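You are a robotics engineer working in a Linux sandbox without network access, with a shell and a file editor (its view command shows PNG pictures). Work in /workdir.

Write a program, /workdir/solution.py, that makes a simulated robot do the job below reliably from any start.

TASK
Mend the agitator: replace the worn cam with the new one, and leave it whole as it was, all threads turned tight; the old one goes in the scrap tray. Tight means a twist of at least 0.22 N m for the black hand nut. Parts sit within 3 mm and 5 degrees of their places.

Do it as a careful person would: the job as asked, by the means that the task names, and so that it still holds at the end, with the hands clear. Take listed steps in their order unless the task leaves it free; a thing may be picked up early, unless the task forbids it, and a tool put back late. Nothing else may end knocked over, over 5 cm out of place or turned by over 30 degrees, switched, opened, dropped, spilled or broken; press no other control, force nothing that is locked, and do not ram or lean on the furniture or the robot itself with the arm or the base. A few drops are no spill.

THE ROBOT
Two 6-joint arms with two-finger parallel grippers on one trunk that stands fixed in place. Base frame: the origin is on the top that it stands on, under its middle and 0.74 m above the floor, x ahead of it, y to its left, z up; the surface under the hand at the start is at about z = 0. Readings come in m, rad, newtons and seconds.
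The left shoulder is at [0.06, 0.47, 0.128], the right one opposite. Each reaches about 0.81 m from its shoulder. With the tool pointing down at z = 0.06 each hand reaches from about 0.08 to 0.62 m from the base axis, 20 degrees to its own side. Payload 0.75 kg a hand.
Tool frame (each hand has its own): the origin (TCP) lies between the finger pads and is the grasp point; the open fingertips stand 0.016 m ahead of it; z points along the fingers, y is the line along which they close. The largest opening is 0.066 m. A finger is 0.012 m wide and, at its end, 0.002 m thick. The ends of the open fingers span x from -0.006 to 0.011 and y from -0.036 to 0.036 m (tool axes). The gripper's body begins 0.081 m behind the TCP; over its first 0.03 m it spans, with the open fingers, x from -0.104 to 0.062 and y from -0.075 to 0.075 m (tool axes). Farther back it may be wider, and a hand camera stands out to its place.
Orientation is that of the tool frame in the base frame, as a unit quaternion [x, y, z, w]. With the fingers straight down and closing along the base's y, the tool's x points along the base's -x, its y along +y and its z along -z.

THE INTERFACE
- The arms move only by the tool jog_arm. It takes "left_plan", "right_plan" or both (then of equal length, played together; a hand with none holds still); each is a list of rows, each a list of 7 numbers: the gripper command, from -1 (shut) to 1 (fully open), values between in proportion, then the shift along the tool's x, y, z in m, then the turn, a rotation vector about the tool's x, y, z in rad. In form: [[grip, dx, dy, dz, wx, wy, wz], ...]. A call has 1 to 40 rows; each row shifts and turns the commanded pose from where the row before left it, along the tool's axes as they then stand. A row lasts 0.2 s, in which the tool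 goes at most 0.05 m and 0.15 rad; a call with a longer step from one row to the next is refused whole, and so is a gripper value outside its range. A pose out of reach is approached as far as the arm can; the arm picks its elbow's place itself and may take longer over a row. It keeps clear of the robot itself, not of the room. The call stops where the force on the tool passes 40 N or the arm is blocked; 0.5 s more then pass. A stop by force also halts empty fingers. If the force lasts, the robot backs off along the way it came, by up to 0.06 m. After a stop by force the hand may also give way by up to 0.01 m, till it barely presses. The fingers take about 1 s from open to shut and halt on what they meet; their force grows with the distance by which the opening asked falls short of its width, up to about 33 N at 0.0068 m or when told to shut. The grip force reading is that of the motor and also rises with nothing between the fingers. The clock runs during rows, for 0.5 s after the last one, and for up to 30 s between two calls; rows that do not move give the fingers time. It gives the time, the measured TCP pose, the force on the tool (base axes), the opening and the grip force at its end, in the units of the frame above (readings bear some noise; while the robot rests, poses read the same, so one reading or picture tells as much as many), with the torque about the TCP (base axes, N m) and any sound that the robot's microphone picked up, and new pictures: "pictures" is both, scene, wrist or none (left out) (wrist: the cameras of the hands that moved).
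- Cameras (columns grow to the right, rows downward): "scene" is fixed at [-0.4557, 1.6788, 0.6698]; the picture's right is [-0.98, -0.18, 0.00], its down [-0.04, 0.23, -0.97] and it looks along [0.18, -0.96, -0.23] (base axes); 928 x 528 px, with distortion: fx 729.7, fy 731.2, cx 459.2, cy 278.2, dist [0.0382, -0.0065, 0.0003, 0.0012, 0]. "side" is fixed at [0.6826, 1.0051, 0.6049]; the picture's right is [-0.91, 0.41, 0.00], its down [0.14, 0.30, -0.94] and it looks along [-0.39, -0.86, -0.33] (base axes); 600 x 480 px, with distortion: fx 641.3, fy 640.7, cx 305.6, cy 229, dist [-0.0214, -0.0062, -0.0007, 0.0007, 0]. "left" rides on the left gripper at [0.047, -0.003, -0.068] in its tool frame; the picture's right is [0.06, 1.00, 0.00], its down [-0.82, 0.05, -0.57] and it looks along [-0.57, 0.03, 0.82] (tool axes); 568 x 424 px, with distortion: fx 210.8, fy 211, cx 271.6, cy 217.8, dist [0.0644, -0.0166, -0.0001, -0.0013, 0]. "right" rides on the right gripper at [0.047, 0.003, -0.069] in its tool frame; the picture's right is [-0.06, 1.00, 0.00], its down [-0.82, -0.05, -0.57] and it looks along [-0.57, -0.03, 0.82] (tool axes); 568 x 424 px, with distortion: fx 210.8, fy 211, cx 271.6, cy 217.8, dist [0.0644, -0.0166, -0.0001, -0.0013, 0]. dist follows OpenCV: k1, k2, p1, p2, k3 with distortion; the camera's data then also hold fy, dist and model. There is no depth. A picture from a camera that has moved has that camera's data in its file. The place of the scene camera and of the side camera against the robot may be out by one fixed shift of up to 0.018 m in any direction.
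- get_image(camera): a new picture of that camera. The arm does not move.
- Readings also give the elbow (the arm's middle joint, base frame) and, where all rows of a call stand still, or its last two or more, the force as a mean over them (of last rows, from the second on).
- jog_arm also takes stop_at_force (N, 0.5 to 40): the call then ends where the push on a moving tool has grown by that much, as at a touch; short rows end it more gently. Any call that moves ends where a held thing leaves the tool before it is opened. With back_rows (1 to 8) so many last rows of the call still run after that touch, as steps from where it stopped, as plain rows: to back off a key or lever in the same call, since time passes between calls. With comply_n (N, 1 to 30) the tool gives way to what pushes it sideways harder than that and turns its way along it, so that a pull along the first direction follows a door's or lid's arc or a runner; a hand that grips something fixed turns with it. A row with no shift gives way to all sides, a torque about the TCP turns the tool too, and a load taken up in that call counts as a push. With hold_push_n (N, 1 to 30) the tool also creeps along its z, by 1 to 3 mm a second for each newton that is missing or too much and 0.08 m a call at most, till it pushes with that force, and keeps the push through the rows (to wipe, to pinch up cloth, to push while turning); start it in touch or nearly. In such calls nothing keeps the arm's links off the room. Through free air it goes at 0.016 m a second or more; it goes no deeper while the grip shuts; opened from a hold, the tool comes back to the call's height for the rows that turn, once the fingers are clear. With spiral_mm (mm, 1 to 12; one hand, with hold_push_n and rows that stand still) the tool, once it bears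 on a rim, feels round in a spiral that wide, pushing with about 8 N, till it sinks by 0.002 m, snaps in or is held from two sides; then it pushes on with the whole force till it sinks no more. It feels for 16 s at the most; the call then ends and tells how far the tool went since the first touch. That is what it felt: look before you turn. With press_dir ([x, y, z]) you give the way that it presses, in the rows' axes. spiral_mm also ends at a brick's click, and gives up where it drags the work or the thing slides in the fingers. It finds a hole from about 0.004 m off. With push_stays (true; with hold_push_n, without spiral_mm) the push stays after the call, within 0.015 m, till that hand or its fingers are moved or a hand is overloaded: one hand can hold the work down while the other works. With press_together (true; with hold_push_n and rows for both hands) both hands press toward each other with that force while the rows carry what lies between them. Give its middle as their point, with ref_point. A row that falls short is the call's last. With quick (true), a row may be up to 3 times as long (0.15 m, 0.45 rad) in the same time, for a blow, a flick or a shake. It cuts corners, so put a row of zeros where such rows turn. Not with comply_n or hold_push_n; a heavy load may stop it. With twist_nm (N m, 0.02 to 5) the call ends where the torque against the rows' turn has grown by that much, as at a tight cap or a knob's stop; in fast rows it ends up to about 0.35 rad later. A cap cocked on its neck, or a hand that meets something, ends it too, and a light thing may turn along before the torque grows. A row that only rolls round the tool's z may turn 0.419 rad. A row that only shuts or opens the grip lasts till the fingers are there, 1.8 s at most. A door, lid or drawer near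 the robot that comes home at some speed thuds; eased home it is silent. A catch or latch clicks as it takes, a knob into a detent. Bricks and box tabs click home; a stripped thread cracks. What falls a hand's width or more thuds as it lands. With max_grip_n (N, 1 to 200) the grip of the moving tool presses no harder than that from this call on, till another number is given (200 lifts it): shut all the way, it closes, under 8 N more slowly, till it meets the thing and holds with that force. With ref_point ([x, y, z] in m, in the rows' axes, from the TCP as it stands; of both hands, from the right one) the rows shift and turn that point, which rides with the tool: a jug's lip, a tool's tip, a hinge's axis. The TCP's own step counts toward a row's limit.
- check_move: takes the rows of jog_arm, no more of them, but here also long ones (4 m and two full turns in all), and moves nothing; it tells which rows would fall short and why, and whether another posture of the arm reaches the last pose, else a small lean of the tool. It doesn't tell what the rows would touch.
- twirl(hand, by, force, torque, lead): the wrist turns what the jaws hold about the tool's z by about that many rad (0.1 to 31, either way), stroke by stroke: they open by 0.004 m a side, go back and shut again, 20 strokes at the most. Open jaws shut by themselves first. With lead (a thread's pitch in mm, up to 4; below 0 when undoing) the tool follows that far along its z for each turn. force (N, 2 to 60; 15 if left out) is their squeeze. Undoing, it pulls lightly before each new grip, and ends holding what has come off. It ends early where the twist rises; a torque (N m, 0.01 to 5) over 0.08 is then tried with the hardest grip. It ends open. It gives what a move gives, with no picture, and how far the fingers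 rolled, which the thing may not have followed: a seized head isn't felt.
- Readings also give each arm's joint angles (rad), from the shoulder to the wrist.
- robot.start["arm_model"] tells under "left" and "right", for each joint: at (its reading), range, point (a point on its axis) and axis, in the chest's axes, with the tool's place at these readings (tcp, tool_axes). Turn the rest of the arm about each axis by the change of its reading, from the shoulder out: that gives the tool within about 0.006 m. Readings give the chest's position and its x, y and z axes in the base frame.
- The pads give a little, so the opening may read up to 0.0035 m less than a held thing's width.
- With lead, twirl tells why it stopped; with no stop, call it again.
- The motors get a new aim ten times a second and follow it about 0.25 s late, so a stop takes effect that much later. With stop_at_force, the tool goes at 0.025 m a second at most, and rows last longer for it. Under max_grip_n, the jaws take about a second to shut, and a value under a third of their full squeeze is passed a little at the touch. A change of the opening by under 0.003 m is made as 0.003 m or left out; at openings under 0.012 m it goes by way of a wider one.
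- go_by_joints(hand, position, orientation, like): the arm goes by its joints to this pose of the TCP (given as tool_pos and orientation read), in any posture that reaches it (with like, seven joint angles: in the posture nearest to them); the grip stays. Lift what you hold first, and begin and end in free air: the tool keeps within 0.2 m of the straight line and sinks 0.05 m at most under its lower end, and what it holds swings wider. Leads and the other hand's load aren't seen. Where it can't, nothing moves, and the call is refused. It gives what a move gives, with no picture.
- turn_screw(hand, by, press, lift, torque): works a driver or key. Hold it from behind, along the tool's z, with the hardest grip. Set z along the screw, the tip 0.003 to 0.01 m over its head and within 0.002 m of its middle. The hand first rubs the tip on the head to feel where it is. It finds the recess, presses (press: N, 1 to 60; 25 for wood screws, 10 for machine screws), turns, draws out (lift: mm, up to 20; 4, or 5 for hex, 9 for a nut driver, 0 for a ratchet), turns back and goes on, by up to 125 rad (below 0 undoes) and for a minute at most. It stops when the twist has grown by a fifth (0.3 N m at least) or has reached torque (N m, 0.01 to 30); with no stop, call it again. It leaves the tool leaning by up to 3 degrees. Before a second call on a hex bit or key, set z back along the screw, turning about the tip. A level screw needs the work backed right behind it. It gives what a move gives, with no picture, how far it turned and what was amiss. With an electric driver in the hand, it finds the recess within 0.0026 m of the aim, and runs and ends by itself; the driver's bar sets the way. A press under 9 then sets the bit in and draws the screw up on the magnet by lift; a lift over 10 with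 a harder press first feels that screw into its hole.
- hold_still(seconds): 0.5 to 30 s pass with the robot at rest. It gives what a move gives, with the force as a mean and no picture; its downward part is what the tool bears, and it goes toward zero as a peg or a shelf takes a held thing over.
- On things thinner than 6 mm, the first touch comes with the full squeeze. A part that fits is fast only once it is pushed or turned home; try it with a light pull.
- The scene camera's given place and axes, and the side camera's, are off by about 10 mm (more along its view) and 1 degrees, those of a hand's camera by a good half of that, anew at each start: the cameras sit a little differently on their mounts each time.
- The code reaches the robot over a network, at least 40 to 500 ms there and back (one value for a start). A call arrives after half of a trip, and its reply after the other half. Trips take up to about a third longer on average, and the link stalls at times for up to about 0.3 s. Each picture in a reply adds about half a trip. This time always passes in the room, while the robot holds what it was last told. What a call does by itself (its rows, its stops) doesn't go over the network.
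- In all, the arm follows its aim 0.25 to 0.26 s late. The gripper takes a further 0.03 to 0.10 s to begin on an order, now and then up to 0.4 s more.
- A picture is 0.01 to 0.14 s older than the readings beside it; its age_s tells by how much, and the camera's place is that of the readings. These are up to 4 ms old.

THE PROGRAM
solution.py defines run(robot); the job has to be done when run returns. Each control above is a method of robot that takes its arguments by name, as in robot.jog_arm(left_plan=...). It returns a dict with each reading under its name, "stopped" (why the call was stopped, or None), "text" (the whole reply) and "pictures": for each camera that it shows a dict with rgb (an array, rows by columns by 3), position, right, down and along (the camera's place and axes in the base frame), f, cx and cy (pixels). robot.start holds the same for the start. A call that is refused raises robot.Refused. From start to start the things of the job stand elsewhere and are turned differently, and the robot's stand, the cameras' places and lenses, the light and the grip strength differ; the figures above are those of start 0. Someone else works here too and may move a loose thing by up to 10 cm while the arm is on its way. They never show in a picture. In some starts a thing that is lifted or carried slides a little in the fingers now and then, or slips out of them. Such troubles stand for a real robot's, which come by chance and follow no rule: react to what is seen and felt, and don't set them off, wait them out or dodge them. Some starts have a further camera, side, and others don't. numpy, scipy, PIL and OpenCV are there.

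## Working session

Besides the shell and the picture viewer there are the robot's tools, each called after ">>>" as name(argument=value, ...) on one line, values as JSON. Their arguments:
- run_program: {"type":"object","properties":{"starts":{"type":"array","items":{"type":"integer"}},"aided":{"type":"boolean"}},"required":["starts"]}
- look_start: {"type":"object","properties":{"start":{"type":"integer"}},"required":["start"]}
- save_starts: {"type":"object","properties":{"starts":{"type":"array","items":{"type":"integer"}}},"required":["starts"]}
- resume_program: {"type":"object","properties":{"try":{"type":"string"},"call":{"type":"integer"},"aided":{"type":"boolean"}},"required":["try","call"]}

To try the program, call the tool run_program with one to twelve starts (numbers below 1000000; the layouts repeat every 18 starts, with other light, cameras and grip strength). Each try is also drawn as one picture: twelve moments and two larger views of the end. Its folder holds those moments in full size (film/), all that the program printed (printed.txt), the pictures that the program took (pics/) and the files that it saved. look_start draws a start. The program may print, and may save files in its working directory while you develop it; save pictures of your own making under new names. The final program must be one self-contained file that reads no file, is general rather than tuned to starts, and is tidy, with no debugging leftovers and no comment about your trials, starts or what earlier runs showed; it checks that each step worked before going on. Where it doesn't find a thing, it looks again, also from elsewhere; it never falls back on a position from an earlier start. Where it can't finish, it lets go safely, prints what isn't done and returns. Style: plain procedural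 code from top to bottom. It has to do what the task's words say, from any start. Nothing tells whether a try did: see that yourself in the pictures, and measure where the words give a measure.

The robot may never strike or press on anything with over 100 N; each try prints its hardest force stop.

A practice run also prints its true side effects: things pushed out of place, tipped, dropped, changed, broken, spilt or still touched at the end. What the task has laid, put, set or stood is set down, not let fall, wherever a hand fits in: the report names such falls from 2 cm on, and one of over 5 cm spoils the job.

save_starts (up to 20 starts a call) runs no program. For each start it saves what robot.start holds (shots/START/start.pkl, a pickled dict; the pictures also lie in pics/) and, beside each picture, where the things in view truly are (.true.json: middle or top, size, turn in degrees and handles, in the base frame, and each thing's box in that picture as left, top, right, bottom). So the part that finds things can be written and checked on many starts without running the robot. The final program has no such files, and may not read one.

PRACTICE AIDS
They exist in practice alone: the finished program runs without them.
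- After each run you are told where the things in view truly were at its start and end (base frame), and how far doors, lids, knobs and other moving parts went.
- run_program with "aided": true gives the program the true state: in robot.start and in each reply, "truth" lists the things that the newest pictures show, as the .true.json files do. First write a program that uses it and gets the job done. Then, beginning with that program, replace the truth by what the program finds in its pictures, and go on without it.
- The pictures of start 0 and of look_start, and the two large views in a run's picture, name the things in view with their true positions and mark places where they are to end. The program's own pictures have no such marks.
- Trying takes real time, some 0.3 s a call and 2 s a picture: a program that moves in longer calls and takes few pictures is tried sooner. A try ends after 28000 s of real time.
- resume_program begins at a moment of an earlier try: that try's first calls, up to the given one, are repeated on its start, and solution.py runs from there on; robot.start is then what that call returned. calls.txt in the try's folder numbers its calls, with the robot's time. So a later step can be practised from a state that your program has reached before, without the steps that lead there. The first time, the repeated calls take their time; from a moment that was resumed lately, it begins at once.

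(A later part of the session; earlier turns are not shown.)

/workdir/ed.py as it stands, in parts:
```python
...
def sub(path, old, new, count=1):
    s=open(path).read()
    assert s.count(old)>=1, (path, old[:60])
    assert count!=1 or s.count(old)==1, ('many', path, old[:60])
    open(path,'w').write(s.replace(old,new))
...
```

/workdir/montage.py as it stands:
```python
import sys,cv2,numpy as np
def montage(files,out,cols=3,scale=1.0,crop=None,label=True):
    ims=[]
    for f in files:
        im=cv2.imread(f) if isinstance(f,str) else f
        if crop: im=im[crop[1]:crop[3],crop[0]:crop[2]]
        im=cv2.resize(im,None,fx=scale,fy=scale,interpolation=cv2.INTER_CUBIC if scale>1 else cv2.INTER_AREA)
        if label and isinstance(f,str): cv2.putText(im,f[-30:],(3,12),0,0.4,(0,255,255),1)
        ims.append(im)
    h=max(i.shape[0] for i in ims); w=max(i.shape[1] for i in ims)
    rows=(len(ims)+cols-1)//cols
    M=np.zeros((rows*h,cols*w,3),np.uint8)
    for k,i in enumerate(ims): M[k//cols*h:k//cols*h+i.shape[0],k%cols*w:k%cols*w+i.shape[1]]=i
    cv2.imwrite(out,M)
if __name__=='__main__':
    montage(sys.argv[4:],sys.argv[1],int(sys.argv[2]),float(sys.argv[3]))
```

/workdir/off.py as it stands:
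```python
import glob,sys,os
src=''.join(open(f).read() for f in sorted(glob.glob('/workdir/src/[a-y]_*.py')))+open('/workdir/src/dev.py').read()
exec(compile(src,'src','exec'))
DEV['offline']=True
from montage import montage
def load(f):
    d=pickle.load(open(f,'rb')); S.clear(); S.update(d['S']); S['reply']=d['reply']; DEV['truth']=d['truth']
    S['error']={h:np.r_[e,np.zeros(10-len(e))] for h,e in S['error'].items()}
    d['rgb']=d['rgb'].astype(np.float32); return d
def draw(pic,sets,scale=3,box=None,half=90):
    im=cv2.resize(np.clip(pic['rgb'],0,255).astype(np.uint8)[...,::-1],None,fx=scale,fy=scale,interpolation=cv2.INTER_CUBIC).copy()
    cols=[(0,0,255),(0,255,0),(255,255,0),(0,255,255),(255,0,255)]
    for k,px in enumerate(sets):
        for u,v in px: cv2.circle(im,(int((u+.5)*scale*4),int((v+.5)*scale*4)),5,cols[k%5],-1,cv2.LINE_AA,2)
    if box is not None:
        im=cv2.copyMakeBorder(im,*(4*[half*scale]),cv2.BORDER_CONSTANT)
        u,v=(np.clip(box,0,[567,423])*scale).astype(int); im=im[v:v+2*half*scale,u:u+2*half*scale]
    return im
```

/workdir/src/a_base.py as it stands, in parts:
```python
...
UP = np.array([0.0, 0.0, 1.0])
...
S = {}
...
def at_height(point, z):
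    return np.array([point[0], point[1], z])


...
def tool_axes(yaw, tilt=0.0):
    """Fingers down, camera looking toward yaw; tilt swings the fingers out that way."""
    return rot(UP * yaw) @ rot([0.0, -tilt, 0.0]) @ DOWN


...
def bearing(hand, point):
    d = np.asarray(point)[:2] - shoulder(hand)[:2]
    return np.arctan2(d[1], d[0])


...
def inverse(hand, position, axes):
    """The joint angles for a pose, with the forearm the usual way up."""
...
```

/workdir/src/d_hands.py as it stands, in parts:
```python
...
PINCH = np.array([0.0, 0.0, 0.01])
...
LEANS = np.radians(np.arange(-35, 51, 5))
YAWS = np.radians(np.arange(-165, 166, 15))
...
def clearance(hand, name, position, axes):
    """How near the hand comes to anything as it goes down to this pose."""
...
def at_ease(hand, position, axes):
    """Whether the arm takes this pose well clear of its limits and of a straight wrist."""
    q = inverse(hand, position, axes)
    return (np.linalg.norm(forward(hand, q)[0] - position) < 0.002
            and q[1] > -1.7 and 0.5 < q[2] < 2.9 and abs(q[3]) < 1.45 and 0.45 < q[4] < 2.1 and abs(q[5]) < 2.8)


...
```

```bash
cd /workdir && cat src/c_survey.py src/e_job.py src/dev.py; cat mk.sh final.sh ed.py; cat h2.py; cat t16.py
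```

```text
# ---------------------------------------------------------------- looking round

def rest_pose(hand):
    position = np.array([0.2, 0.35 * SIDE[hand], 0.28])
    return position, tool_axes(bearing(hand, position))


def view_pose(hand, point, distance, z, tilt=0.0):
    """A pose that looks at a point from a distance before it, on the line from the shoulder."""
    yaw = bearing(hand, point)
    distance = min(distance, reach_to(hand, point) - 0.13)
    position = at_height(point, z) - distance * heading(yaw)
    return position, tool_axes(yaw, max(tilt, tilt_to_reach(hand, position, yaw)))


def go_to_rest(hand):
    p, R = pose(hand)
    z = max(p[2], 0.24)
    if joints(hand)[4] < 0.4 or abs(joints(hand)[3]) > 1.5:
        swing(hand, *rest_pose(hand))
    else:
        move(hand, view_pose(hand, p, 0.0, z), view_pose(hand, p, np.clip(reach_to(hand, p) - 0.25, 0, 0.12), z),
             rest_pose(hand))


def calibrate_colour(hand, views):
    """Balance the camera's colours on the cream plastic of the agitator."""
    colours = []
    for pic, fit in views:
        X = np.vstack([circle(0.075, 0.004, 36)[0]] + [circle(AUGER[0], z, 24)[0] for z in (0.07, 0.09, 0.11)])
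        X = X[~hidden((pic['eye'] - fit['position']) @ fit['axes'], X, stack_solids(PARTS), -0.002)]
        X = X @ fit['axes'].T + fit['position']
        colours.append(sample(pic['rgb'], project(pic, X[in_view(pic, X)])))
    colours = np.vstack(colours)
    dimmer = colours[colours.max(1) <= np.median(colours.max(1))]
    tint = np.median(dimmer / dimmer.mean(1, keepdims=True), 0)
    S['balance'][hand] = CREAM / (tint * np.median(colours.mean(1)))


def look_for_agitator(hand, pics):
    for x, y in ((0.22, 0.0), (0.22, -0.12), (0.22, 0.12), (0.34, 0.0), (0.14, 0.0)):
        move(hand, view_pose(hand, (x, y), 0.22, 0.3, np.radians(15)))
        pics.append(photo(hand))
        if calibrate_mount(hand, pics[-3:]):
            fit = find_agitator(aim_picture(pics[-1]))
            if fit:
                return at_height(axis_at(fit, 0.2), 0.0)
    raise Trouble('the agitator was not found')


def calibrate(hand):
    """Calibrate one arm and its camera on a few views of the whole agitator."""
    S['error'][hand] = np.zeros(10)
    pics, views = [take_in(hand, S['robot'].start['pictures'][hand])], []
    place = look_for_agitator(hand, pics)
    for distance, z, tilt in ((0.18, 0.27, 0), (0.2, 0.15, 30), (0.11, 0.23, 10), (0.05, 0.275, 0)):
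        move(hand, view_pose(hand, place, distance, z, np.radians(tilt)))
        pics.append(photo(hand))
        calibrate_mount(hand, pics[-6:])
        fit = find_agitator(aim_picture(pics[-1]), place)
        if fit is None:
            raise Trouble('the agitator was lost from view')
        views.append((pics[-1], fit))
        place, worst = calibrate_arm(hand, views)
        if worst > 1.3:
            raise Trouble('the views of the agitator disagree')
    calibrate_colour(hand, views)
    S['stack'][hand] = upright(place)


def look_at_stack(hand):
    """Find the agitator's axis afresh, from wider off if it is not where it was."""
    near = S['stack'][hand]['position']
    for distance, z, span in ((0.02, 0.25, 0.03), (0.12, 0.27, 0.13), (0.02, 0.28, 0.13), (0.2, 0.28, 0.2)):
        move(hand, view_pose(hand, near, distance, z))
        fit = find_stack(photo(hand), S['on'], near, span)
        if fit:
            S['stack'][hand] = fit
            return fit
    raise Trouble('the agitator was not seen with the parts that it should carry')


def table_map(pic, centre, z, cover=None):
    """Points of a level plane, and where it shows bare table or something dark and colourless."""
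    points, colours, seen = plan_view(pic, at_height(centre, z), 0.24, MAP_STEP, cover=cover)
    logs = np.log(cv2.blur(colours, (3, 3)) + 8)
    if seen.mean() < 0.1:
        raise Trouble('the table is out of view')
    warm = seen & (logs[..., 0] - logs[..., 2] > 0.2)
    change = logs - np.median(logs[warm if warm.mean() > 0.03 else seen], 0)
    light = change.mean(2)
    tint = np.linalg.norm(change - light[..., None], axis=2)
    return points, seen & (tint < 0.17) & (np.abs(light) < 0.55), seen & (tint > 0.12) & (light < -0.3)


def room_in(mask):
    """How far each point of a map is from the edge of the mask."""
    return cv2.distanceTransform(np.pad(mask, 1).astype(np.uint8), cv2.DIST_L2, 5)[1:-1, 1:-1] * MAP_STEP


def free_spots(hand):
    """Places on the bare table with room for a part and for the hand, those near the agitator first."""
    spots = []
    for x, y, least in ((0.04, 0.23, 0.06), (0.28, 0.42, 0.06), (0.08, 0.25, 0.05), (0.3, 0.3, 0.05)):
        centre = np.array([x, y * SIDE[hand], 0.0])
        move(hand, view_pose(hand, centre, 0.05, 0.3))
        points, bare, _ = table_map(photo(hand), centre, 0.0)
        way = np.linalg.norm(points - S['stack'][hand]['position'], axis=2)
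        reach = reach_to(hand, points)
        good = ((room_in(bare) > least) & (way > 0.16) & (np.linalg.norm(points, axis=2) > 0.18)
                & (reach > 0.17) & (reach < 0.42) & (points[..., 0] > -0.03))
        while good.any() and len(spots) < 3:
            spots.append(points[good][np.argmin(way[good])])
            good &= np.linalg.norm(points - spots[-1], axis=2) > 0.07
        if spots:
            note('spots', np.array(spots) * 1e3)  # dev
            return spots
    raise Trouble('there is no free place on the table')


def tray_in(pic, near):
    """The middle of the scrap tray's floor: the deepest point of a dark patch of the tray's width."""
    points, bare, dark = table_map(pic, near, 0.02)
    dark = cv2.morphologyEx(dark.astype(np.uint8), cv2.MORPH_CLOSE, np.ones((5, 5)))
    room = room_in(binary_fill_holes(dark))
    room[np.linalg.norm(points - S['stack'][pic['hand']]['position'], axis=2) < 0.12] = 0
    for _, _, patch in blobs(room > 0.045, 1):
        deepest = room[patch].max()
        centre = points[patch & (room > deepest - 0.004)].mean(0)
        around = np.abs(np.linalg.norm(points - centre, axis=2) - 0.105) < 0.01
        if deepest < 0.075 and bare[around].mean() > 0.25 and dark[np.linalg.norm(points - centre, axis=2) < 0.05].mean() > 0.5:
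            return at_height(centre, TRAY_FLOOR)
    return None


def look_for_tray(hand):
    for x, y in ((0.26, 0.27), (0.16, 0.25), (0.36, 0.22), (0.32, 0.4)):
        centre = np.array([x, y * SIDE[hand], 0.0])
        move(hand, view_pose(hand, centre, 0.08, 0.3))
        tray = tray_in(photo(hand), centre)
        if tray is not None:
            note('tray', tray * 1e3, tr('scrap'))  # dev
            return tray
    raise Trouble('the scrap tray was not found')


def see_part(hand, name, near, span, find=find_part):
    """Look from where the hand is for a part that stands about."""
    pic = photo(hand)
    fit = find(pic, name, near, span)
    note('see', name, fit and (middle_of(fit) * 1e3, fit['axes'][:, 2], round(fit['share'], 2), fit['count'], fit['colour']), tr(name))  # dev
    return fit and dict(fit, dogs=dog_angle(pic, fit))


def look_for_part(hand, name, find=find_part):
    """Find a part where it was last seen, else on this hand's side of the table. Two views have to agree."""
    foot = S['stack'][hand]['position']
    places = [S['place'][name]] if name in S['place'] else []
    places += [np.array([x, y * SIDE[hand], 0.0]) for x, y in ((0.25, 0.28), (0.08, 0.22), (0.3, 0.42), (0.02, 0.33))]
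    places += [foot + [x, y * SIDE[hand], 0.0] for x, y in ((0.0, 0.14), (0.12, 0.1), (-0.1, 0.06), (0.0, -0.08))]
    for near in places:
        move(hand, view_pose(hand, near, 0.02, 0.26))
        first = see_part(hand, name, at_height(near, 0.0), 0.16, find)
        if first:
            move(hand, view_pose(hand, middle_of(first), 0.06, 0.235))
            fit = see_part(hand, name, at_height(middle_of(first), 0.0), 0.04, find)
            if fit and np.linalg.norm((middle_of(fit) - middle_of(first))[:2]) < 0.012:
                S['place'][name] = at_height(middle_of(fit), 0.0)
                return fit
    raise Trouble(f'the {name} was not found')


# ---------------------------------------------------------------- the job

def make_ready(hand):
    """The helping hand holds the agitator, except while it is needed itself."""
    helper = OTHER[S['worker']]
    if hand == helper:
        let_go_of_agitator()
    elif not S['holding']:
        hold_agitator(helper)
    S['spots'] = free_spots(hand)


def fetch(hand, name):
    (take_off if name in S['on'] else pick_up)(hand, name)


def set_up(hand, name):
    calibrate(hand)


def put_aside(hand, name):
    if name in S['on']:
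        make_ready(hand)
        take_off(hand, name)
        park(hand)
        check_standing(hand, name)


def scrap(hand, name):
    make_ready(hand)
    tray = look_for_tray(hand)
    fetch(hand, name)
    lay_in_tray(hand, tray)
    check_standing(hand, name)
    if np.linalg.norm(look_for_tray(hand) - S['place'][name]) > 0.04:
        raise Trouble(f'the {name} is not in the scrap tray')


def mount(hand, name):
    make_ready(hand)
    look_at_stack(hand)
    fetch(hand, name)
    put_on(hand, name)


def inspect(hand, name):
    """See that the agitator still stands whole now that nothing holds it."""
    look_at_stack(hand)


def get_clear(hand):
    """Bring a hand up from wherever it is, and set down what it carries."""
    if hand in S['held'] and (S['held'][hand]['name'] in S['on'] or grip_width(hand) < 0.02):
        del S['held'][hand]
    if hand not in S['held']:
        set_grip(hand, OPENING)
    creep(hand, PINCH, upright(at_height(pose(hand)[0] + pose(hand)[1] @ PINCH, 0.0)), max(pose(hand)[0][2], 0.24), step=0.012)
    roll(hand, 0.0)
    if hand in S['held']:
        move(hand, view_pose(hand, pose(hand)[0], 0.06, 0.25))
        park(hand)
        shift(hand, 0.1 * UP)
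    go_to_rest(hand)


def recover(hand, name):
    """After a mishap, get the hands clear, see whether the part is on the agitator, and else stand it up."""
    get_clear(hand)
    if not S['pressing']:
        let_go_of_agitator()
        go_to_rest(OTHER[hand])
    if name:
        S['on'] = [part for part in S['on'] if part != name]
        look_at_stack(hand)
        if see_on_stack(hand, name):
            S['on'].append(name)
        else:
            let_go_of_agitator()
            stand_up(hand, name)
        note('recovered', S['on'], tr(name, 'base'))  # dev
        go_to_rest(hand)


def attempt(step, hand, name):
    """Do a step; after a mishap get clear and try again."""
    for tries in range(TRIES):
        try:
            if tries:
                recover(hand, name)
            step(hand, name)
            go_to_rest(hand)
            return
        except Trouble as trouble:
            note('TROUBLE', step.__name__, hand, name, trouble)  # dev
            save_state('trouble')  # dev
            if tries == TRIES - 1:
                raise


def steps():
    worker = S['worker']
    return [(put_aside, worker, 'cap'), (put_aside, worker, 'nut'), (put_aside, worker, 'ring'),
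            (scrap, 'right', 'worn cam'), (mount, 'left', 'new cam'),
            (mount, worker, 'ring'), (mount, worker, 'nut'), (mount, worker, 'cap')]


def get_ready(robot):
    begin(robot)
    S.update(on=['worn cam', 'ring', 'nut', 'cap'], worker='right', holding=None, pressing=False, spots=[], done=0)
    for hand in HANDS:
        move(hand, rest_pose(hand))
    for hand in HANDS:
        attempt(set_up, hand, None)
    S['worker'] = min(HANDS, key=lambda hand: reach_to(hand, S['stack'][hand]['position']))


def work():
    for step, hand, name in steps()[S['done']:]:
        save_state()  # dev
        note('=====', step.__name__, hand, name)  # dev
        attempt(step, hand, name)
        S['done'] += 1
    save_state()  # dev
    let_go_of_agitator()
    attempt(inspect, S['worker'], None)


def let_go_safely():
    """Set down what is carried and bring both hands to rest, the helping hand last."""
    for hand in sorted(HANDS, key=lambda hand: hand == S['holding']):
        try:
            if hand == S['holding']:
                let_go_of_agitator()
            else:
                get_clear(hand)
        except Trouble as trouble:
            print(f'The {hand} hand did not get clear: {trouble}.')


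def run(robot):
    try:
        get_ready(robot)
        work()
    except (Trouble, ValueError) as trouble:
        note('GAVE UP', traceback.format_exc()[-900:])  # dev
        let_go_safely()
        left = [f"{step.__name__.replace('_', ' ')} the {name}" for step, _, name in steps()[S['done']:]]
        print(f"Stopped because {trouble}. Not done: {', '.join(left + ['the last look at the agitator'])}.")
    else:
        note('DONE')  # dev
        print('The agitator is mended, and the worn cam lies in the scrap tray.')
import pickle, os, time
np.set_printoptions(precision=2, suppress=True, linewidth=250)
DEV = dict(calls=0, pics=0, truth={}, on=True)
def note(*a):
    s = ' '.join(f'{x:.3f}' if isinstance(x, (float, np.floating)) else str(x) for x in a)
    if DEV.get('offline'): print(s); return
    with open('dbg.txt', 'a') as f: f.write(f"[{DEV['calls']} {S['reply']['clock']:.0f}s] {s}\n")
def dev_call(name, arguments, reply):
    DEV['calls'] += 1
    for t in reply.get('truth') or []:
        if 'centre' in t: DEV['truth'][t['name']] = t
    ex = [l for l in reply['text'].split('\n') if not l.startswith(('left_', 'right_', 'left joints', 'right joints', 'chest', 'clock', 'taken', 'stops so far'))]
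    if ex: note('   >>', name, {k: v for k, v in arguments.items() if 'plan' not in k}, ex)
def dev_photo(pic):
    DEV['pics'] += 1; pic['n'] = DEV['pics']
    d = {k: v for k, v in pic.items()}; d['rgb'] = pic['rgb'].astype(np.float16)
    d['S'] = {k: v for k, v in S.items() if k not in ('robot', 'reply')}; d['truth'] = dict(DEV['truth'])
    d['reply'] = {k: v for k, v in S['reply'].items() if k not in ('pictures',)}
    d['calls'] = DEV['calls']
    pickle.dump(d, open(f"p{pic['n']:03d}.pkl", 'wb'))
def dev_fit(pic, shape, fit):
    if DEV.get('offline'): DEV.setdefault('fits', []).append((pic, fit)); return
    if 'n' in pic:
        X, found, normals = fit['edges']
        with open(f"p{pic['n']:03d}.fit", 'ab') as f: pickle.dump((project(pic, X @ fit['axes'].T + fit['position']), found), f)
NAMES = {'base': 'agitator base', 'auger': 'agitator auger', 'worn cam': 'worn cam', 'new cam': 'new cam', 'ring': 'thrust ring', 'nut': 'black hand nut', 'cap': 'blue softener cap', 'scrap': 'scrap tray'}
def tr(*names):
    out = []
    for n in names:
        t = DEV['truth'].get(NAMES[n])
        if t: out.append(f"{n}:{[round(v*1000) for v in t['centre']]} y{t['yaw']:.0f} t{t['tilt']}")
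    return ' | '.join(out)
def show(h, tag='', *names):
    r = S['reply']; p, R = pose(h)
    note(tag, h, p * 1e3, 'z', np.degrees(R[:2, 2]), 'yaw', np.degrees(yaw_of(R)), 'F', r[h + '_force'], 'Tz', r[h + '_torque'][2], 'w', r[h + '_grip_width'] * 1e3, r[h + '_grasp_force'], tr(*names))
def save_state(name='state'):
    pickle.dump(({k: v for k, v in S.items() if k not in ('robot', 'reply')}, DEV), open(f"{name}_{DEV['calls']}.pkl", 'wb'))
def load_state(robot, f):
    s, d = pickle.load(open(f, 'rb')); S.clear(); S.update(s); S.update(robot=robot, reply=robot.start); DEV.update(d)

def dev_creep(hand, point, line, lag):
    h, a = along(hand, point, line); R = pose(hand)[1]
    note('     creep', f'{h*1e3:.1f}', (a @ R)[:2] * 1e3, f'lag {lag*1e3:.1f}', np.degrees(line['axes'][:, 2] @ R)[:2], 'Fz', S['reply'][hand + '_force'][2])
def dev_stack(hand, f):
    note('stack', hand, f and (f['position'] * 1e3, np.degrees(f['axes'][:2, 2]), round(f['share'], 2), f['count']), tr('base'))
import warnings, traceback
def _warn(message, category, filename, lineno, file=None, line=None):
    note('WARNING', message, ''.join(traceback.format_stack()[-7:-2])[-600:])
warnings.showwarning = _warn
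#!/bin/bash
# mk.sh script.py : dev build
cd /workdir; cat src/[a-y]_*.py src/dev.py $1 > solution.py; python3 -m py_compile solution.py
#!/bin/bash
# final build: no dev lines
cd /workdir; cat src/[a-y]_*.py | grep -v '# dev$' | python3 -c "import sys,re; print(re.sub(r'\n{4,}','\n\n\n',sys.stdin.read()).rstrip())" > solution.py; python3 -m py_compile solution.py; wc -l solution.py
import re,sys
def sub(path, old, new, count=1):
    s=open(path).read()
    assert s.count(old)>=1, (path, old[:60])
    assert count!=1 or s.count(old)==1, ('many', path, old[:60])
    open(path,'w').write(s.replace(old,new))
def setdef(path, name, new):
    """replace a top level function by new text"""
    s=open(path).read()
    m=re.search(r'^def '+name+r'\(.*?(?=\n\n\n|\n*\Z)', s, re.S|re.M)
    assert m, name
    s=s[:m.start()]+new.strip('\n')+s[m.end():]
    s=re.sub(r'\n{4,}','\n\n\n',s)
    open(path,'w').write(s)
A,B,C,D,E=('/workdir/src/'+f for f in ('a_base.py','b_fit.py','c_survey.py','d_hands.py','e_job.py'))
def drop_step(hand, name):
    make_ready(hand)
    if name in S['on'] or (name == 'new cam' and name not in S['place']):
        if name == 'new cam':
            look_at_stack(hand)
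        fetch(hand, name)
        k = RNG.integers(4)
        b, spot = before_stack(hand), S['spots'][0]
        where = [0.5 * (b + at_height(S['stack'][hand]['position'], CLEAR + .01)), b, 0.5 * (b + spot + 0.1 * UP), spot + 0.08 * UP][k]
        move(hand, carry_pose(hand, at_height(pose(hand)[0], max(.12, pose(hand)[0][2] - .025))), carry_pose(hand, b))
        move(hand, carry_pose(hand, where))
        del S['held'][hand]
        set_grip(hand, OPENING)
        call('hold_still', seconds=3)
        photo(hand)
        note('DROP', name, k, where * 1e3, tr(name))


def run(robot):
    global RNG
    try:
        get_ready(robot)
        RNG = np.random.default_rng(int(S['stack']['left']['position'][0] * 1e7))
        w = S['worker']
        for hand, name in ((w, 'cap'), (w, 'nut'), (w, 'ring'), ('right', 'worn cam'), ('left', 'new cam')):
            attempt(drop_step, hand, name)
        let_go_of_agitator()
        save_state()
        for hand in HANDS:
            for x, y in ((0.3, 0.42), (0.25, 0.28), (0.32, 0.15), (0.33, 0.0), (0.2, 0.1), (0.1, 0.1), (0.06, 0.22), (0.1, 0.32)):
                move(hand, view_pose(hand, np.array([x, y * SIDE[hand], 0]), 0.04, 0.28))
                photo(hand)
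            for name in PARTS:
                c = np.array(DEV['truth'][NAMES[name]]['centre'])
                if c[2] > -0.02 and c[1] * SIDE[hand] > -0.03 and c[0] < .42 and np.linalg.norm(c[:2]) > .13:
                    move(hand, view_pose(hand, c, 0.02, 0.25))
                    photo(hand)
                    note('CLOSE', name, tr(name))
            go_to_rest(hand)
        note('DONE', tr(*PARTS, 'base'))
    except Exception as t:
        import traceback
        note('GAVE UP', traceback.format_exc()[-700:])
        print('gave up', t)
exec(open('off.py').read())
import time
note=lambda *a: None
# coverage of the grasp chooser over the table
pic=load('runs/025_start54/p020.pkl'); h='right'; S['place']={}; S['on']=[]
S['reply']=dict(S['reply']); S['reply']['right_joint angles']=[.8,-.4,0,1.7,0,1.8,0]
foot=S['stack'][h]['position']; print(foot)
rng=np.random.default_rng(0); t0=time.time()
for mode in ('lying','flipped'):
  print(mode)
  for x in np.arange(.40,-.09,-.04):
    row=''
    for y in np.arange(.04,-.5,-.04):
        place=np.array([x,y,.028 if mode=='lying' else .02]); a=rng.uniform(0,6.3)
        if min(np.linalg.norm((place-m)[:2])-r for m,r,t in obstacles(h,'cap'))<.02: row+='  ##'; continue
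        tops=[heading(a)] if mode=='lying' else [-UP]
        yaws=a+np.array([0,np.pi]) if mode=='lying' else bearing(h,place)+YAWS
        res=lambda axes: min(lean_to_leave(t@axes)[0] for t in tops)
        try:
            axes=choose_axes(h,'cap',place,PINCH,[(res(tool_axes(yw,l))+.3*abs(l),yw,l) for yw in yaws for l in LEANS])
            row+=f'{np.degrees(res(axes)):4.0f}'
        except Trouble: row+='   -'
    print(f'{x:5.2f}',row)
print(time.time()-t0)
print('release')
for spot in ([.13,-.137,0],[.175,-.194,0],[.067,-.17,0],[0,-.26,0],[.36,-.4,0]):
    spot=np.array(spot); out=[]
    for lean in (LEANS[0],LEANS[-1]):
        try:
            axes=choose_axes(h,'cap',spot+.016*UP,PINCH,[(0,bearing(h,spot)+yw,lean) for yw in YAWS]); out.append((round(np.degrees(wrap(yaw_of(axes)-bearing(h,spot)))),inverse(h,spot+.016*UP-axes@PINCH,axes).round(1)))
        except Trouble: out.append(None)
    print(spot,out)
```

```bash
cd /workdir && cat > t17.py <<'EOF'
exec(open('off.py').read())
note=lambda *a: None
pic=load('runs/025_start54/p020.pkl'); h='right'; S['place']={}; S['on']=[]
S['reply']=dict(S['reply']); S['reply']['right_joint angles']=[.8,-.4,0,1.7,0,1.8,0]
print(S['model'][h]['range'])
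for spot in ([.13,-.137,0],[.067,-.17,0],[.36,-.4,0]):
  spot=np.array(spot)
  for lean in (LEANS[0],np.radians(40),LEANS[-1]):
    print(spot, np.degrees(lean))
    for yw in YAWS[::2]:
        axes=tool_axes(bearing(h,spot)+yw,lean); p=spot+.016*UP-axes@PINCH
        q=inverse(h,p,axes); qh=inverse(h,at_height(p,.25),axes)
        print('  ',round(np.degrees(yw)),q,qh,at_ease(h,p,axes),round(clearance(h,'cap',p,axes)*1e3))
EOF
python3 t17.py
```

```text
[[-3.05433, 3.05433], [-1.81514, 1.22173], [0.0, 0.0], [0.03491, 3.10669], [-3.05433, 3.05433], [-1.8326, 2.19911], [-3.05433, 3.05433]]
[ 0.13 -0.14  0.  ] -35.0
   -165 [ 1.23 -0.04  2.54  1.32  0.23  1.49] [ 1.23 -0.44  2.05  0.27  0.98  2.65] False 26
   -135 [1.04 0.08 2.39 1.03 0.64 1.19] [ 1.04 -0.3   1.93  0.57  1.26  1.92] True 16
   -105 [1.   0.23 2.16 0.76 0.98 0.96] [ 1.   -0.09  1.73  0.61  1.58  1.45] True 16
   -75 [1.06 0.37 1.92 0.54 1.26 0.73] [1.06 0.1  1.49 0.53 1.86 1.08] True 13
   -45 [1.17 0.48 1.72 0.33 1.47 0.46] [1.17 0.26 1.28 0.38 2.1  0.7 ] True -25
   -15 [1.3  0.55 1.61 0.11 1.59 0.16] [1.3  0.35 1.14 0.14 2.25 0.25] True -37
   15 [ 1.43  0.55  1.61 -0.11  1.59 -0.16] [ 1.43  0.35  1.14 -0.14  2.25 -0.25] True 11
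   45 [ 1.56  0.48  1.72 -0.33  1.47 -0.47] [ 1.56  0.26  1.28 -0.38  2.1  -0.7 ] True -36
   75 [ 1.67  0.37  1.92 -0.54  1.26 -0.73] [ 1.67  0.1   1.49 -0.53  1.86 -1.08] True -18
   105 [ 1.72  0.23  2.16 -0.76  0.98 -0.96] [ 1.72 -0.09  1.73 -0.61  1.58 -1.46] True 24
   135 [ 1.69  0.08  2.39 -1.03  0.64 -1.19] [ 1.69 -0.3   1.93 -0.57  1.26 -1.93] True 26
   165 [ 1.5  -0.03  2.54 -1.32  0.23 -1.49] [ 1.5  -0.44  2.05 -0.27  0.98 -2.65] False 26
[ 0.13 -0.14  0.  ] 40.0
   -165 [ 1.44  0.61  1.54 -0.12  1.68  2.98] [ 1.44  0.4   1.09 -0.17  2.33  2.88] False 6
   -135 [ 1.58  0.54  1.67 -0.35  1.55  2.69] [ 1.58  0.3   1.25 -0.43  2.16  2.43] True -40
   -105 [ 1.7   0.41  1.9  -0.58  1.32  2.46] [ 1.7   0.13  1.49 -0.6   1.9   2.08] True -24
   -75 [ 1.77  0.26  2.16 -0.84  1.03  2.28] [ 1.77 -0.09  1.75 -0.69  1.59  1.74] True 25
   -45 [ 1.73  0.1   2.42 -1.19  0.69  2.14] [ 1.73 -0.31  1.98 -0.67  1.23  1.31] True 25
   -15 [ 1.53 -0.03  2.6   1.28 -0.28 -0.93] [ 1.53 -0.48  2.11 -0.35  0.89  0.56] False 25
   15 [ 1.2  -0.03  2.6  -1.28 -0.28  0.93] [ 1.2  -0.48  2.11  0.35  0.89 -0.56] False 25
   45 [ 0.99  0.1   2.42  1.19  0.69 -2.14] [ 0.99 -0.31  1.98  0.67  1.23 -1.31] True 17
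   75 [ 0.96  0.26  2.16  0.84  1.03 -2.28] [ 0.96 -0.09  1.75  0.69  1.59 -1.74] True 15
   105 [ 1.03  0.41  1.89  0.58  1.32 -2.46] [ 1.03  0.13  1.49  0.6   1.9  -2.08] True 9
   135 [ 1.15  0.54  1.67  0.35  1.55 -2.69] [ 1.15  0.3   1.25  0.43  2.16 -2.44] True -28
   165 [ 1.29  0.61  1.54  0.12  1.68 -2.98] [ 1.29  0.4   1.09  0.17  2.33 -2.88] False -42
[ 0.13 -0.14  0.  ] 50.0
   -165 [ 1.45  0.73  1.41 -0.14  1.86  2.98] [ 1.45  0.51  1.01 -0.22  2.48  2.85] False -2
   -135 [ 1.61  0.65  1.57 -0.41  1.71  2.71] [ 1.61  0.38  1.2  -0.54  2.27  2.4 ] True -45
   -105 [ 1.75  0.51  1.84 -0.66  1.45  2.53] [ 1.75  0.19  1.5  -0.72  1.97  2.11] True -29
   -75 [ 1.84  0.34  2.16 -0.96  1.14  2.44] [ 1.84 -0.06  1.81 -0.85  1.62  1.84] True 21
   -45 [ 1.83  0.17  2.47 -1.44  0.82  2.47] [ 1.83 -0.33  2.08 -0.89  1.21  1.5 ] True 21
   -15 [ 1.58  0.03  2.7   0.77 -0.53 -0.37] [ 1.58 -0.56  2.25 -0.57  0.72  0.77] False 21
   15 [ 1.14  0.03  2.7  -0.78 -0.53  0.37] [ 1.14 -0.56  2.25  0.57  0.72 -0.77] False 21
   45 [ 0.9   0.17  2.47  1.44  0.82 -2.47] [ 0.9  -0.33  2.08  0.89  1.21 -1.5 ] True 16
   75 [ 0.88  0.34  2.16  0.96  1.14 -2.44] [ 0.88 -0.06  1.81  0.85  1.62 -1.85] True 14
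   105 [ 0.98  0.51  1.84  0.66  1.45 -2.53] [ 0.98  0.19  1.5   0.72  1.97 -2.11] True -1
   135 [ 1.12  0.65  1.57  0.41  1.71 -2.71] [ 1.12  0.39  1.2   0.54  2.27 -2.4 ] True -21
   165 [ 1.28  0.73  1.41  0.14  1.86 -2.99] [ 1.28  0.51  1.01  0.22  2.48 -2.85] False -35
[ 0.07 -0.17  0.  ] -35.0
   -165 [ 1.38 -0.15  2.68  1.39  0.25  1.39] [ 1.38 -0.58  2.14  0.28  1.03  2.63] False 26
   -135 [ 1.17 -0.02  2.53  1.05  0.65  1.11] [ 1.17 -0.42  2.03  0.58  1.31  1.89] True 26
   -105 [1.14 0.14 2.31 0.76 0.96 0.89] [ 1.14 -0.22  1.85  0.6   1.6   1.41] True 26
   -75 [1.21 0.28 2.08 0.53 1.21 0.67] [ 1.21 -0.03  1.65  0.52  1.85  1.03] True 26
   -45 [1.33 0.38 1.9  0.32 1.4  0.42] [1.33 0.12 1.47 0.36 2.06 0.65] True 3
   -15 [1.47 0.44 1.8  0.11 1.51 0.15] [1.47 0.2  1.36 0.13 2.18 0.23] True 20
   15 [ 1.62  0.44  1.8  -0.11  1.51 -0.15] [ 1.62  0.2   1.36 -0.13  2.18 -0.23] True -40
   45 [ 1.76  0.38  1.9  -0.32  1.4  -0.43] [ 1.76  0.12  1.47 -0.36  2.06 -0.66] True -16
   75 [ 1.88  0.28  2.08 -0.53  1.21 -0.67] [ 1.88 -0.03  1.65 -0.52  1.85 -1.03] True 26
   105 [ 1.96  0.14  2.3  -0.77  0.96 -0.89] [ 1.96 -0.22  1.85 -0.6   1.6  -1.41] True 26
   135 [ 1.92 -0.02  2.53 -1.05  0.65 -1.11] [ 1.92 -0.42  2.03 -0.58  1.31 -1.89] True 26
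   165 [ 1.72 -0.15  2.68 -1.4   0.25 -1.39] [ 1.72 -0.58  2.14 -0.28  1.03 -2.63] False 26
[ 0.07 -0.17  0.  ] 40.0
   -165 [ 1.63  0.5   1.74 -0.12  1.59  3.  ] [ 1.63  0.25  1.33 -0.15  2.25  2.91] False -43
   -135 [ 1.78  0.44  1.85 -0.34  1.48  2.74] [ 1.78  0.16  1.45 -0.4   2.12  2.49] True -21
   -105 [ 1.92  0.32  2.05 -0.57  1.28  2.52] [ 1.92  0.    1.65 -0.58  1.89  2.13] True 25
   -75 [ 2.    0.17  2.3  -0.84  1.01  2.35] [ 2.   -0.21  1.88 -0.68  1.62  1.79] True 25
   -45 [ 1.98  0.01  2.56 -1.2   0.7   2.22] [ 1.98 -0.44  2.08 -0.68  1.29  1.34] True 25
   -15 [ 1.75 -0.14  2.73  1.25 -0.31 -0.87] [ 1.75 -0.62  2.2  -0.36  0.95  0.58] False 25
   15 [ 1.34 -0.14  2.73 -1.26 -0.31  0.87] [ 1.34 -0.62  2.2   0.36  0.95 -0.58] False 25
   45 [ 1.11  0.01  2.55  1.2   0.71 -2.22] [ 1.11 -0.44  2.08  0.68  1.29 -1.35] True 25
   75 [ 1.09  0.17  2.3   0.84  1.02 -2.35] [ 1.09 -0.21  1.88  0.68  1.62 -1.79] True 25
   105 [ 1.18  0.32  2.05  0.57  1.28 -2.52] [ 1.18  0.    1.65  0.58  1.89 -2.13] True 25
   135 [ 1.31  0.44  1.85  0.34  1.48 -2.74] [ 1.31  0.16  1.45  0.4   2.12 -2.49] True -13
   165 [ 1.47  0.5   1.74  0.12  1.59 -3.  ] [ 1.47  0.25  1.32  0.15  2.25 -2.91] False 17
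[ 0.07 -0.17  0.  ] 50.0
   -165 [ 1.64  0.62  1.62 -0.13  1.76  3.01] [ 1.64  0.34  1.27 -0.19  2.39  2.89] False -45
   -135 [ 1.82  0.55  1.76 -0.39  1.63  2.77] [ 1.82  0.24  1.42 -0.5   2.22  2.47] True -26
   -105 [ 1.97  0.42  2.   -0.64  1.41  2.6 ] [ 1.97  0.06  1.66 -0.7   1.96  2.17] True 21
   -75 [ 2.09  0.27  2.29 -0.95  1.14  2.52] [ 2.09 -0.17  1.93 -0.83  1.66  1.89] True 21
   -45 [ 2.09  0.1   2.6  -1.41  0.85  2.54] [ 2.09 -0.45  2.18 -0.89  1.29  1.53] True 21
   -15 [ 1.83 -0.06  2.83  0.8  -0.58 -0.34] [ 1.83 -0.7   2.33 -0.58  0.81  0.79] False 21
   15 [ 1.27 -0.05  2.83 -0.8  -0.58  0.34] [ 1.27 -0.7   2.33  0.58  0.81 -0.79] False 21
   45 [ 1.    0.1   2.6   1.41  0.85 -2.55] [ 1.   -0.45  2.18  0.88  1.29 -1.54] True 21
   75 [ 1.01  0.27  2.29  0.95  1.14 -2.52] [ 1.01 -0.17  1.93  0.83  1.66 -1.89] True 21
   105 [ 1.12  0.42  2.    0.64  1.41 -2.6 ] [ 1.12  0.06  1.66  0.69  1.96 -2.17] True 21
   135 [ 1.28  0.55  1.76  0.39  1.63 -2.77] [ 1.28  0.24  1.41  0.5   2.22 -2.47] True -40
   165 [ 1.46  0.62  1.62  0.13  1.76 -3.01] [ 1.46  0.34  1.27  0.19  2.39 -2.89] False 12
[ 0.36 -0.4   0.  ] -35.0
   -165 [ 0.07 -0.13  2.65  1.39  0.24  1.41] [ 0.07 -0.55  2.12  0.28  1.02  2.64] False 26
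   -135 [-0.14 -0.    2.5   1.05  0.65  1.13] [-0.14 -0.4   2.01  0.58  1.29  1.9 ] True 26
   -105 [-0.17  0.15  2.28  0.76  0.96  0.9 ] [-0.17 -0.19  1.83  0.61  1.59  1.42] True 26
   -75 [-0.1   0.3   2.05  0.53  1.22  0.68] [-0.1  -0.    1.62  0.52  1.86  1.04] True 26
   -45 [0.02 0.4  1.87 0.32 1.41 0.43] [0.02 0.14 1.43 0.36 2.07 0.66] True 26
   -15 [0.16 0.46 1.76 0.11 1.52 0.15] [0.16 0.23 1.32 0.13 2.19 0.23] True 26
   15 [ 0.3   0.46  1.76 -0.11  1.52 -0.15] [ 0.3   0.23  1.32 -0.13  2.19 -0.23] True 26
   45 [ 0.44  0.4   1.87 -0.32  1.41 -0.43] [ 0.44  0.15  1.43 -0.36  2.07 -0.66] True 26
   75 [ 0.56  0.3   2.05 -0.53  1.22 -0.68] [ 0.56 -0.    1.62 -0.52  1.86 -1.04] True 26
   105 [ 0.63  0.15  2.28 -0.77  0.96 -0.91] [ 0.63 -0.19  1.83 -0.61  1.59 -1.42] True 26
   135 [ 0.59 -0.    2.5  -1.05  0.65 -1.13] [ 0.59 -0.4   2.01 -0.58  1.29 -1.9 ] True 26
   165 [ 0.39 -0.13  2.65 -1.39  0.24 -1.41] [ 0.39 -0.55  2.12 -0.28  1.02 -2.64] False 26
[ 0.36 -0.4   0.  ] 40.0
   -165 [ 0.31  0.52  1.7  -0.12  1.61  3.  ] [ 0.31  0.28  1.28 -0.15  2.26  2.9 ] False 25
   -135 [ 0.46  0.46  1.82 -0.35  1.49  2.73] [ 0.46  0.19  1.41 -0.41  2.12  2.48] True 25
   -105 [ 0.59  0.34  2.02 -0.57  1.28  2.51] [ 0.59  0.03  1.62 -0.58  1.89  2.12] True 25
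   -75 [ 0.67  0.19  2.28 -0.84  1.02  2.34] [ 0.67 -0.18  1.86 -0.68  1.61  1.78] True 25
   -45 [ 0.65  0.02  2.53 -1.2   0.7   2.21] [ 0.65 -0.41  2.06 -0.68  1.28  1.34] True 25
   -15 [ 0.42 -0.11  2.71  1.25 -0.3  -0.88] [ 0.42 -0.59  2.19 -0.36  0.93  0.58] False 25
   15 [ 0.03 -0.11  2.71 -1.26 -0.3   0.88] [ 0.04 -0.59  2.19  0.36  0.94 -0.58] False 25
   45 [-0.19  0.02  2.53  1.2   0.7  -2.21] [-0.19 -0.41  2.06  0.68  1.28 -1.34] True 25
   75 [-0.22  0.19  2.28  0.84  1.02 -2.34] [-0.22 -0.18  1.86  0.68  1.61 -1.78] True 25
   105 [-0.13  0.34  2.02  0.57  1.28 -2.51] [-0.13  0.03  1.62  0.58  1.89 -2.12] True 25
   135 [-0.    0.46  1.82  0.35  1.49 -2.73] [-0.    0.19  1.41  0.41  2.12 -2.48] True 25
   165 [ 0.15  0.52  1.7   0.12  1.61 -3.  ] [ 0.15  0.28  1.28  0.15  2.26 -2.9 ] False 25
[ 0.36 -0.4   0.  ] 50.0
   -165 [ 0.32  0.64  1.58 -0.13  1.78  3.  ] [ 0.32  0.37  1.22 -0.2   2.4   2.88] False 21
   -135 [ 0.49  0.57  1.73 -0.39  1.64  2.76] [ 0.49  0.27  1.38 -0.5   2.23  2.46] True 21
   -105 [ 0.65  0.44  1.97 -0.65  1.41  2.59] [ 0.65  0.09  1.63 -0.7   1.96  2.16] True 21
   -75 [ 0.76  0.28  2.27 -0.95  1.14  2.5 ] [ 0.76 -0.15  1.91 -0.83  1.65  1.88] True 21
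   -45 [ 0.76  0.11  2.57 -1.42  0.85  2.53] [ 0.76 -0.43  2.16 -0.89  1.27  1.53] True 21
   -15 [ 0.49 -0.04  2.8   0.79 -0.57 -0.35] [ 0.49 -0.67  2.31 -0.57  0.79  0.79] False 21
   15 [-0.04 -0.04  2.8  -0.79 -0.57  0.35] [-0.04 -0.67  2.31  0.57  0.79 -0.79] False 21
   45 [-0.3   0.11  2.57  1.42  0.85 -2.53] [-0.3  -0.43  2.16  0.89  1.27 -1.53] True 21
   75 [-0.3   0.28  2.27  0.95  1.14 -2.5 ] [-0.3  -0.15  1.91  0.83  1.65 -1.88] True 21
   105 [-0.19  0.44  1.97  0.65  1.41 -2.59] [-0.19  0.09  1.63  0.7   1.96 -2.16] True 21
   135 [-0.03  0.57  1.72  0.39  1.64 -2.76] [-0.03  0.27  1.38  0.5   2.23 -2.46] True 21
   165 [ 0.14  0.64  1.58  0.13  1.78 -3.  ] [ 0.14  0.37  1.22  0.2   2.4  -2.89] False 21
```

```bash
cd /workdir && python3 - <<'EOF'
exec(open('/workdir/ed.py').read())
sub(D,'abs(q[3]) < 1.45','abs(q[3]) < 1.2')
EOF
python3 t16.py | tail -42; ./mk.sh none.py
```

```text
[ 0.22 -0.03  0.  ]
lying
 0.40   60  90  90  90  15  30  90  15  60  30  15  90  15  90
 0.36   15  90  15  15  15  15  90  15  15  45  60  15  90  90
 0.32   90  ##  ##  90  15  15  15  15  15  15  30  15  60  15
 0.28   ##  ##  ##  ##  75  90  15  15  15  15  15  15  15  15
 0.24   ##  ##  ##  ##  ##  45  15  60  15  15  15  15  15  15
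 0.20   ##  ##  ##  ##  ##  15  60  15  15  15  15  60  90  15
 0.16   ##  ##  ##  ##  90  60  15  15  15  15  15  90  ##  ##
 0.12   90  ##  ##  75  15  15  15  15  15  15  15  ##  ##  ##
 0.08   90   -  90  90  15  15  15  15  15  15   -  ##  ##  ##
 0.04   ##  ##  ##  90  15  15  60  15  15  15  90  ##  ##  ##
 0.00   ##  ##  ##  90  90  15  15  60  15  90   -  ##  ##  ##
-0.04   ##  ##  ##  90  45  15  15  15  15  15  60  15  ##  ##
-0.08   90  15   -  90  45  90  60  90  15  15  75  30  60  15
flipped
 0.40  105 105 105 105 105 105 105 105 105 105 105 105 105 105
 0.36  105 105 105 105 105 105 105 105 105 105 105 105 105 105
 0.32  105  ##  ## 105 105 105 105 105 105 105 105 105 105 105
 0.28   ##  ##  ##  ## 105 105 105 105 105 105 105 105 105 105
 0.24   ##  ##  ##  ##  ## 105 105 105 105 105 105 105 105 105
 0.20   ##  ##  ##  ##  ## 105 105 105 105 105 105 105 105 105
 0.16   ##  ##  ##  ## 105 105 105 105 105 105 105 105  ##  ##
 0.12  120  ##  ## 105 105 105 105 105 105 105 105  ##  ##  ##
 0.08  105 105 105 105 105 105 105 105 105 105 105  ##  ##  ##
 0.04   ##  ##  ## 105 105 105 105 105 105 105 105  ##  ##  ##
 0.00   ##  ##  ## 105 105 105 105 105 105 105 105  ##  ##  ##
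-0.04   ##  ##  ## 105 105 105 105 105 105 105 105 105  ##  ##
-0.08  105 105 105 105 105 105 105 105 105 105 105 105 105 105
5.987700700759888
release
[ 0.13 -0.14  0.  ] [(15, array([ 1.4,  0.5,  1.6, -0.1,  1.6, -0.2])), (-60, array([ 1.9,  0.3,  2.3, -1.2,  1. ,  2.4]))]
[ 0.17 -0.19  0.  ] [(-30, array([1. , 0.4, 1.8, 0.2, 1.5, 0.3])), (-60, array([ 1.7,  0.2,  2.4, -1.1,  1. ,  2.5]))]
[ 0.07 -0.17  0.  ] [(-15, array([1.5, 0.4, 1.8, 0.1, 1.5, 0.1])), (-60, array([ 2.1,  0.2,  2.4, -1.1,  1. ,  2.5]))]
[ 0.   -0.26  0.  ] [(0, array([ 1.8,  0.2,  2.1, -0. ,  1.4, -0. ])), (-60, array([ 2.6,  0. ,  2.7, -1. ,  1. ,  2.7]))]
[ 0.36 -0.4   0.  ] [(60, array([ 0.5,  0.4,  2. , -0.4,  1.3, -0.6])), (-60, array([ 0.8,  0.2,  2.4, -1.2,  1. ,  2.5]))]
```

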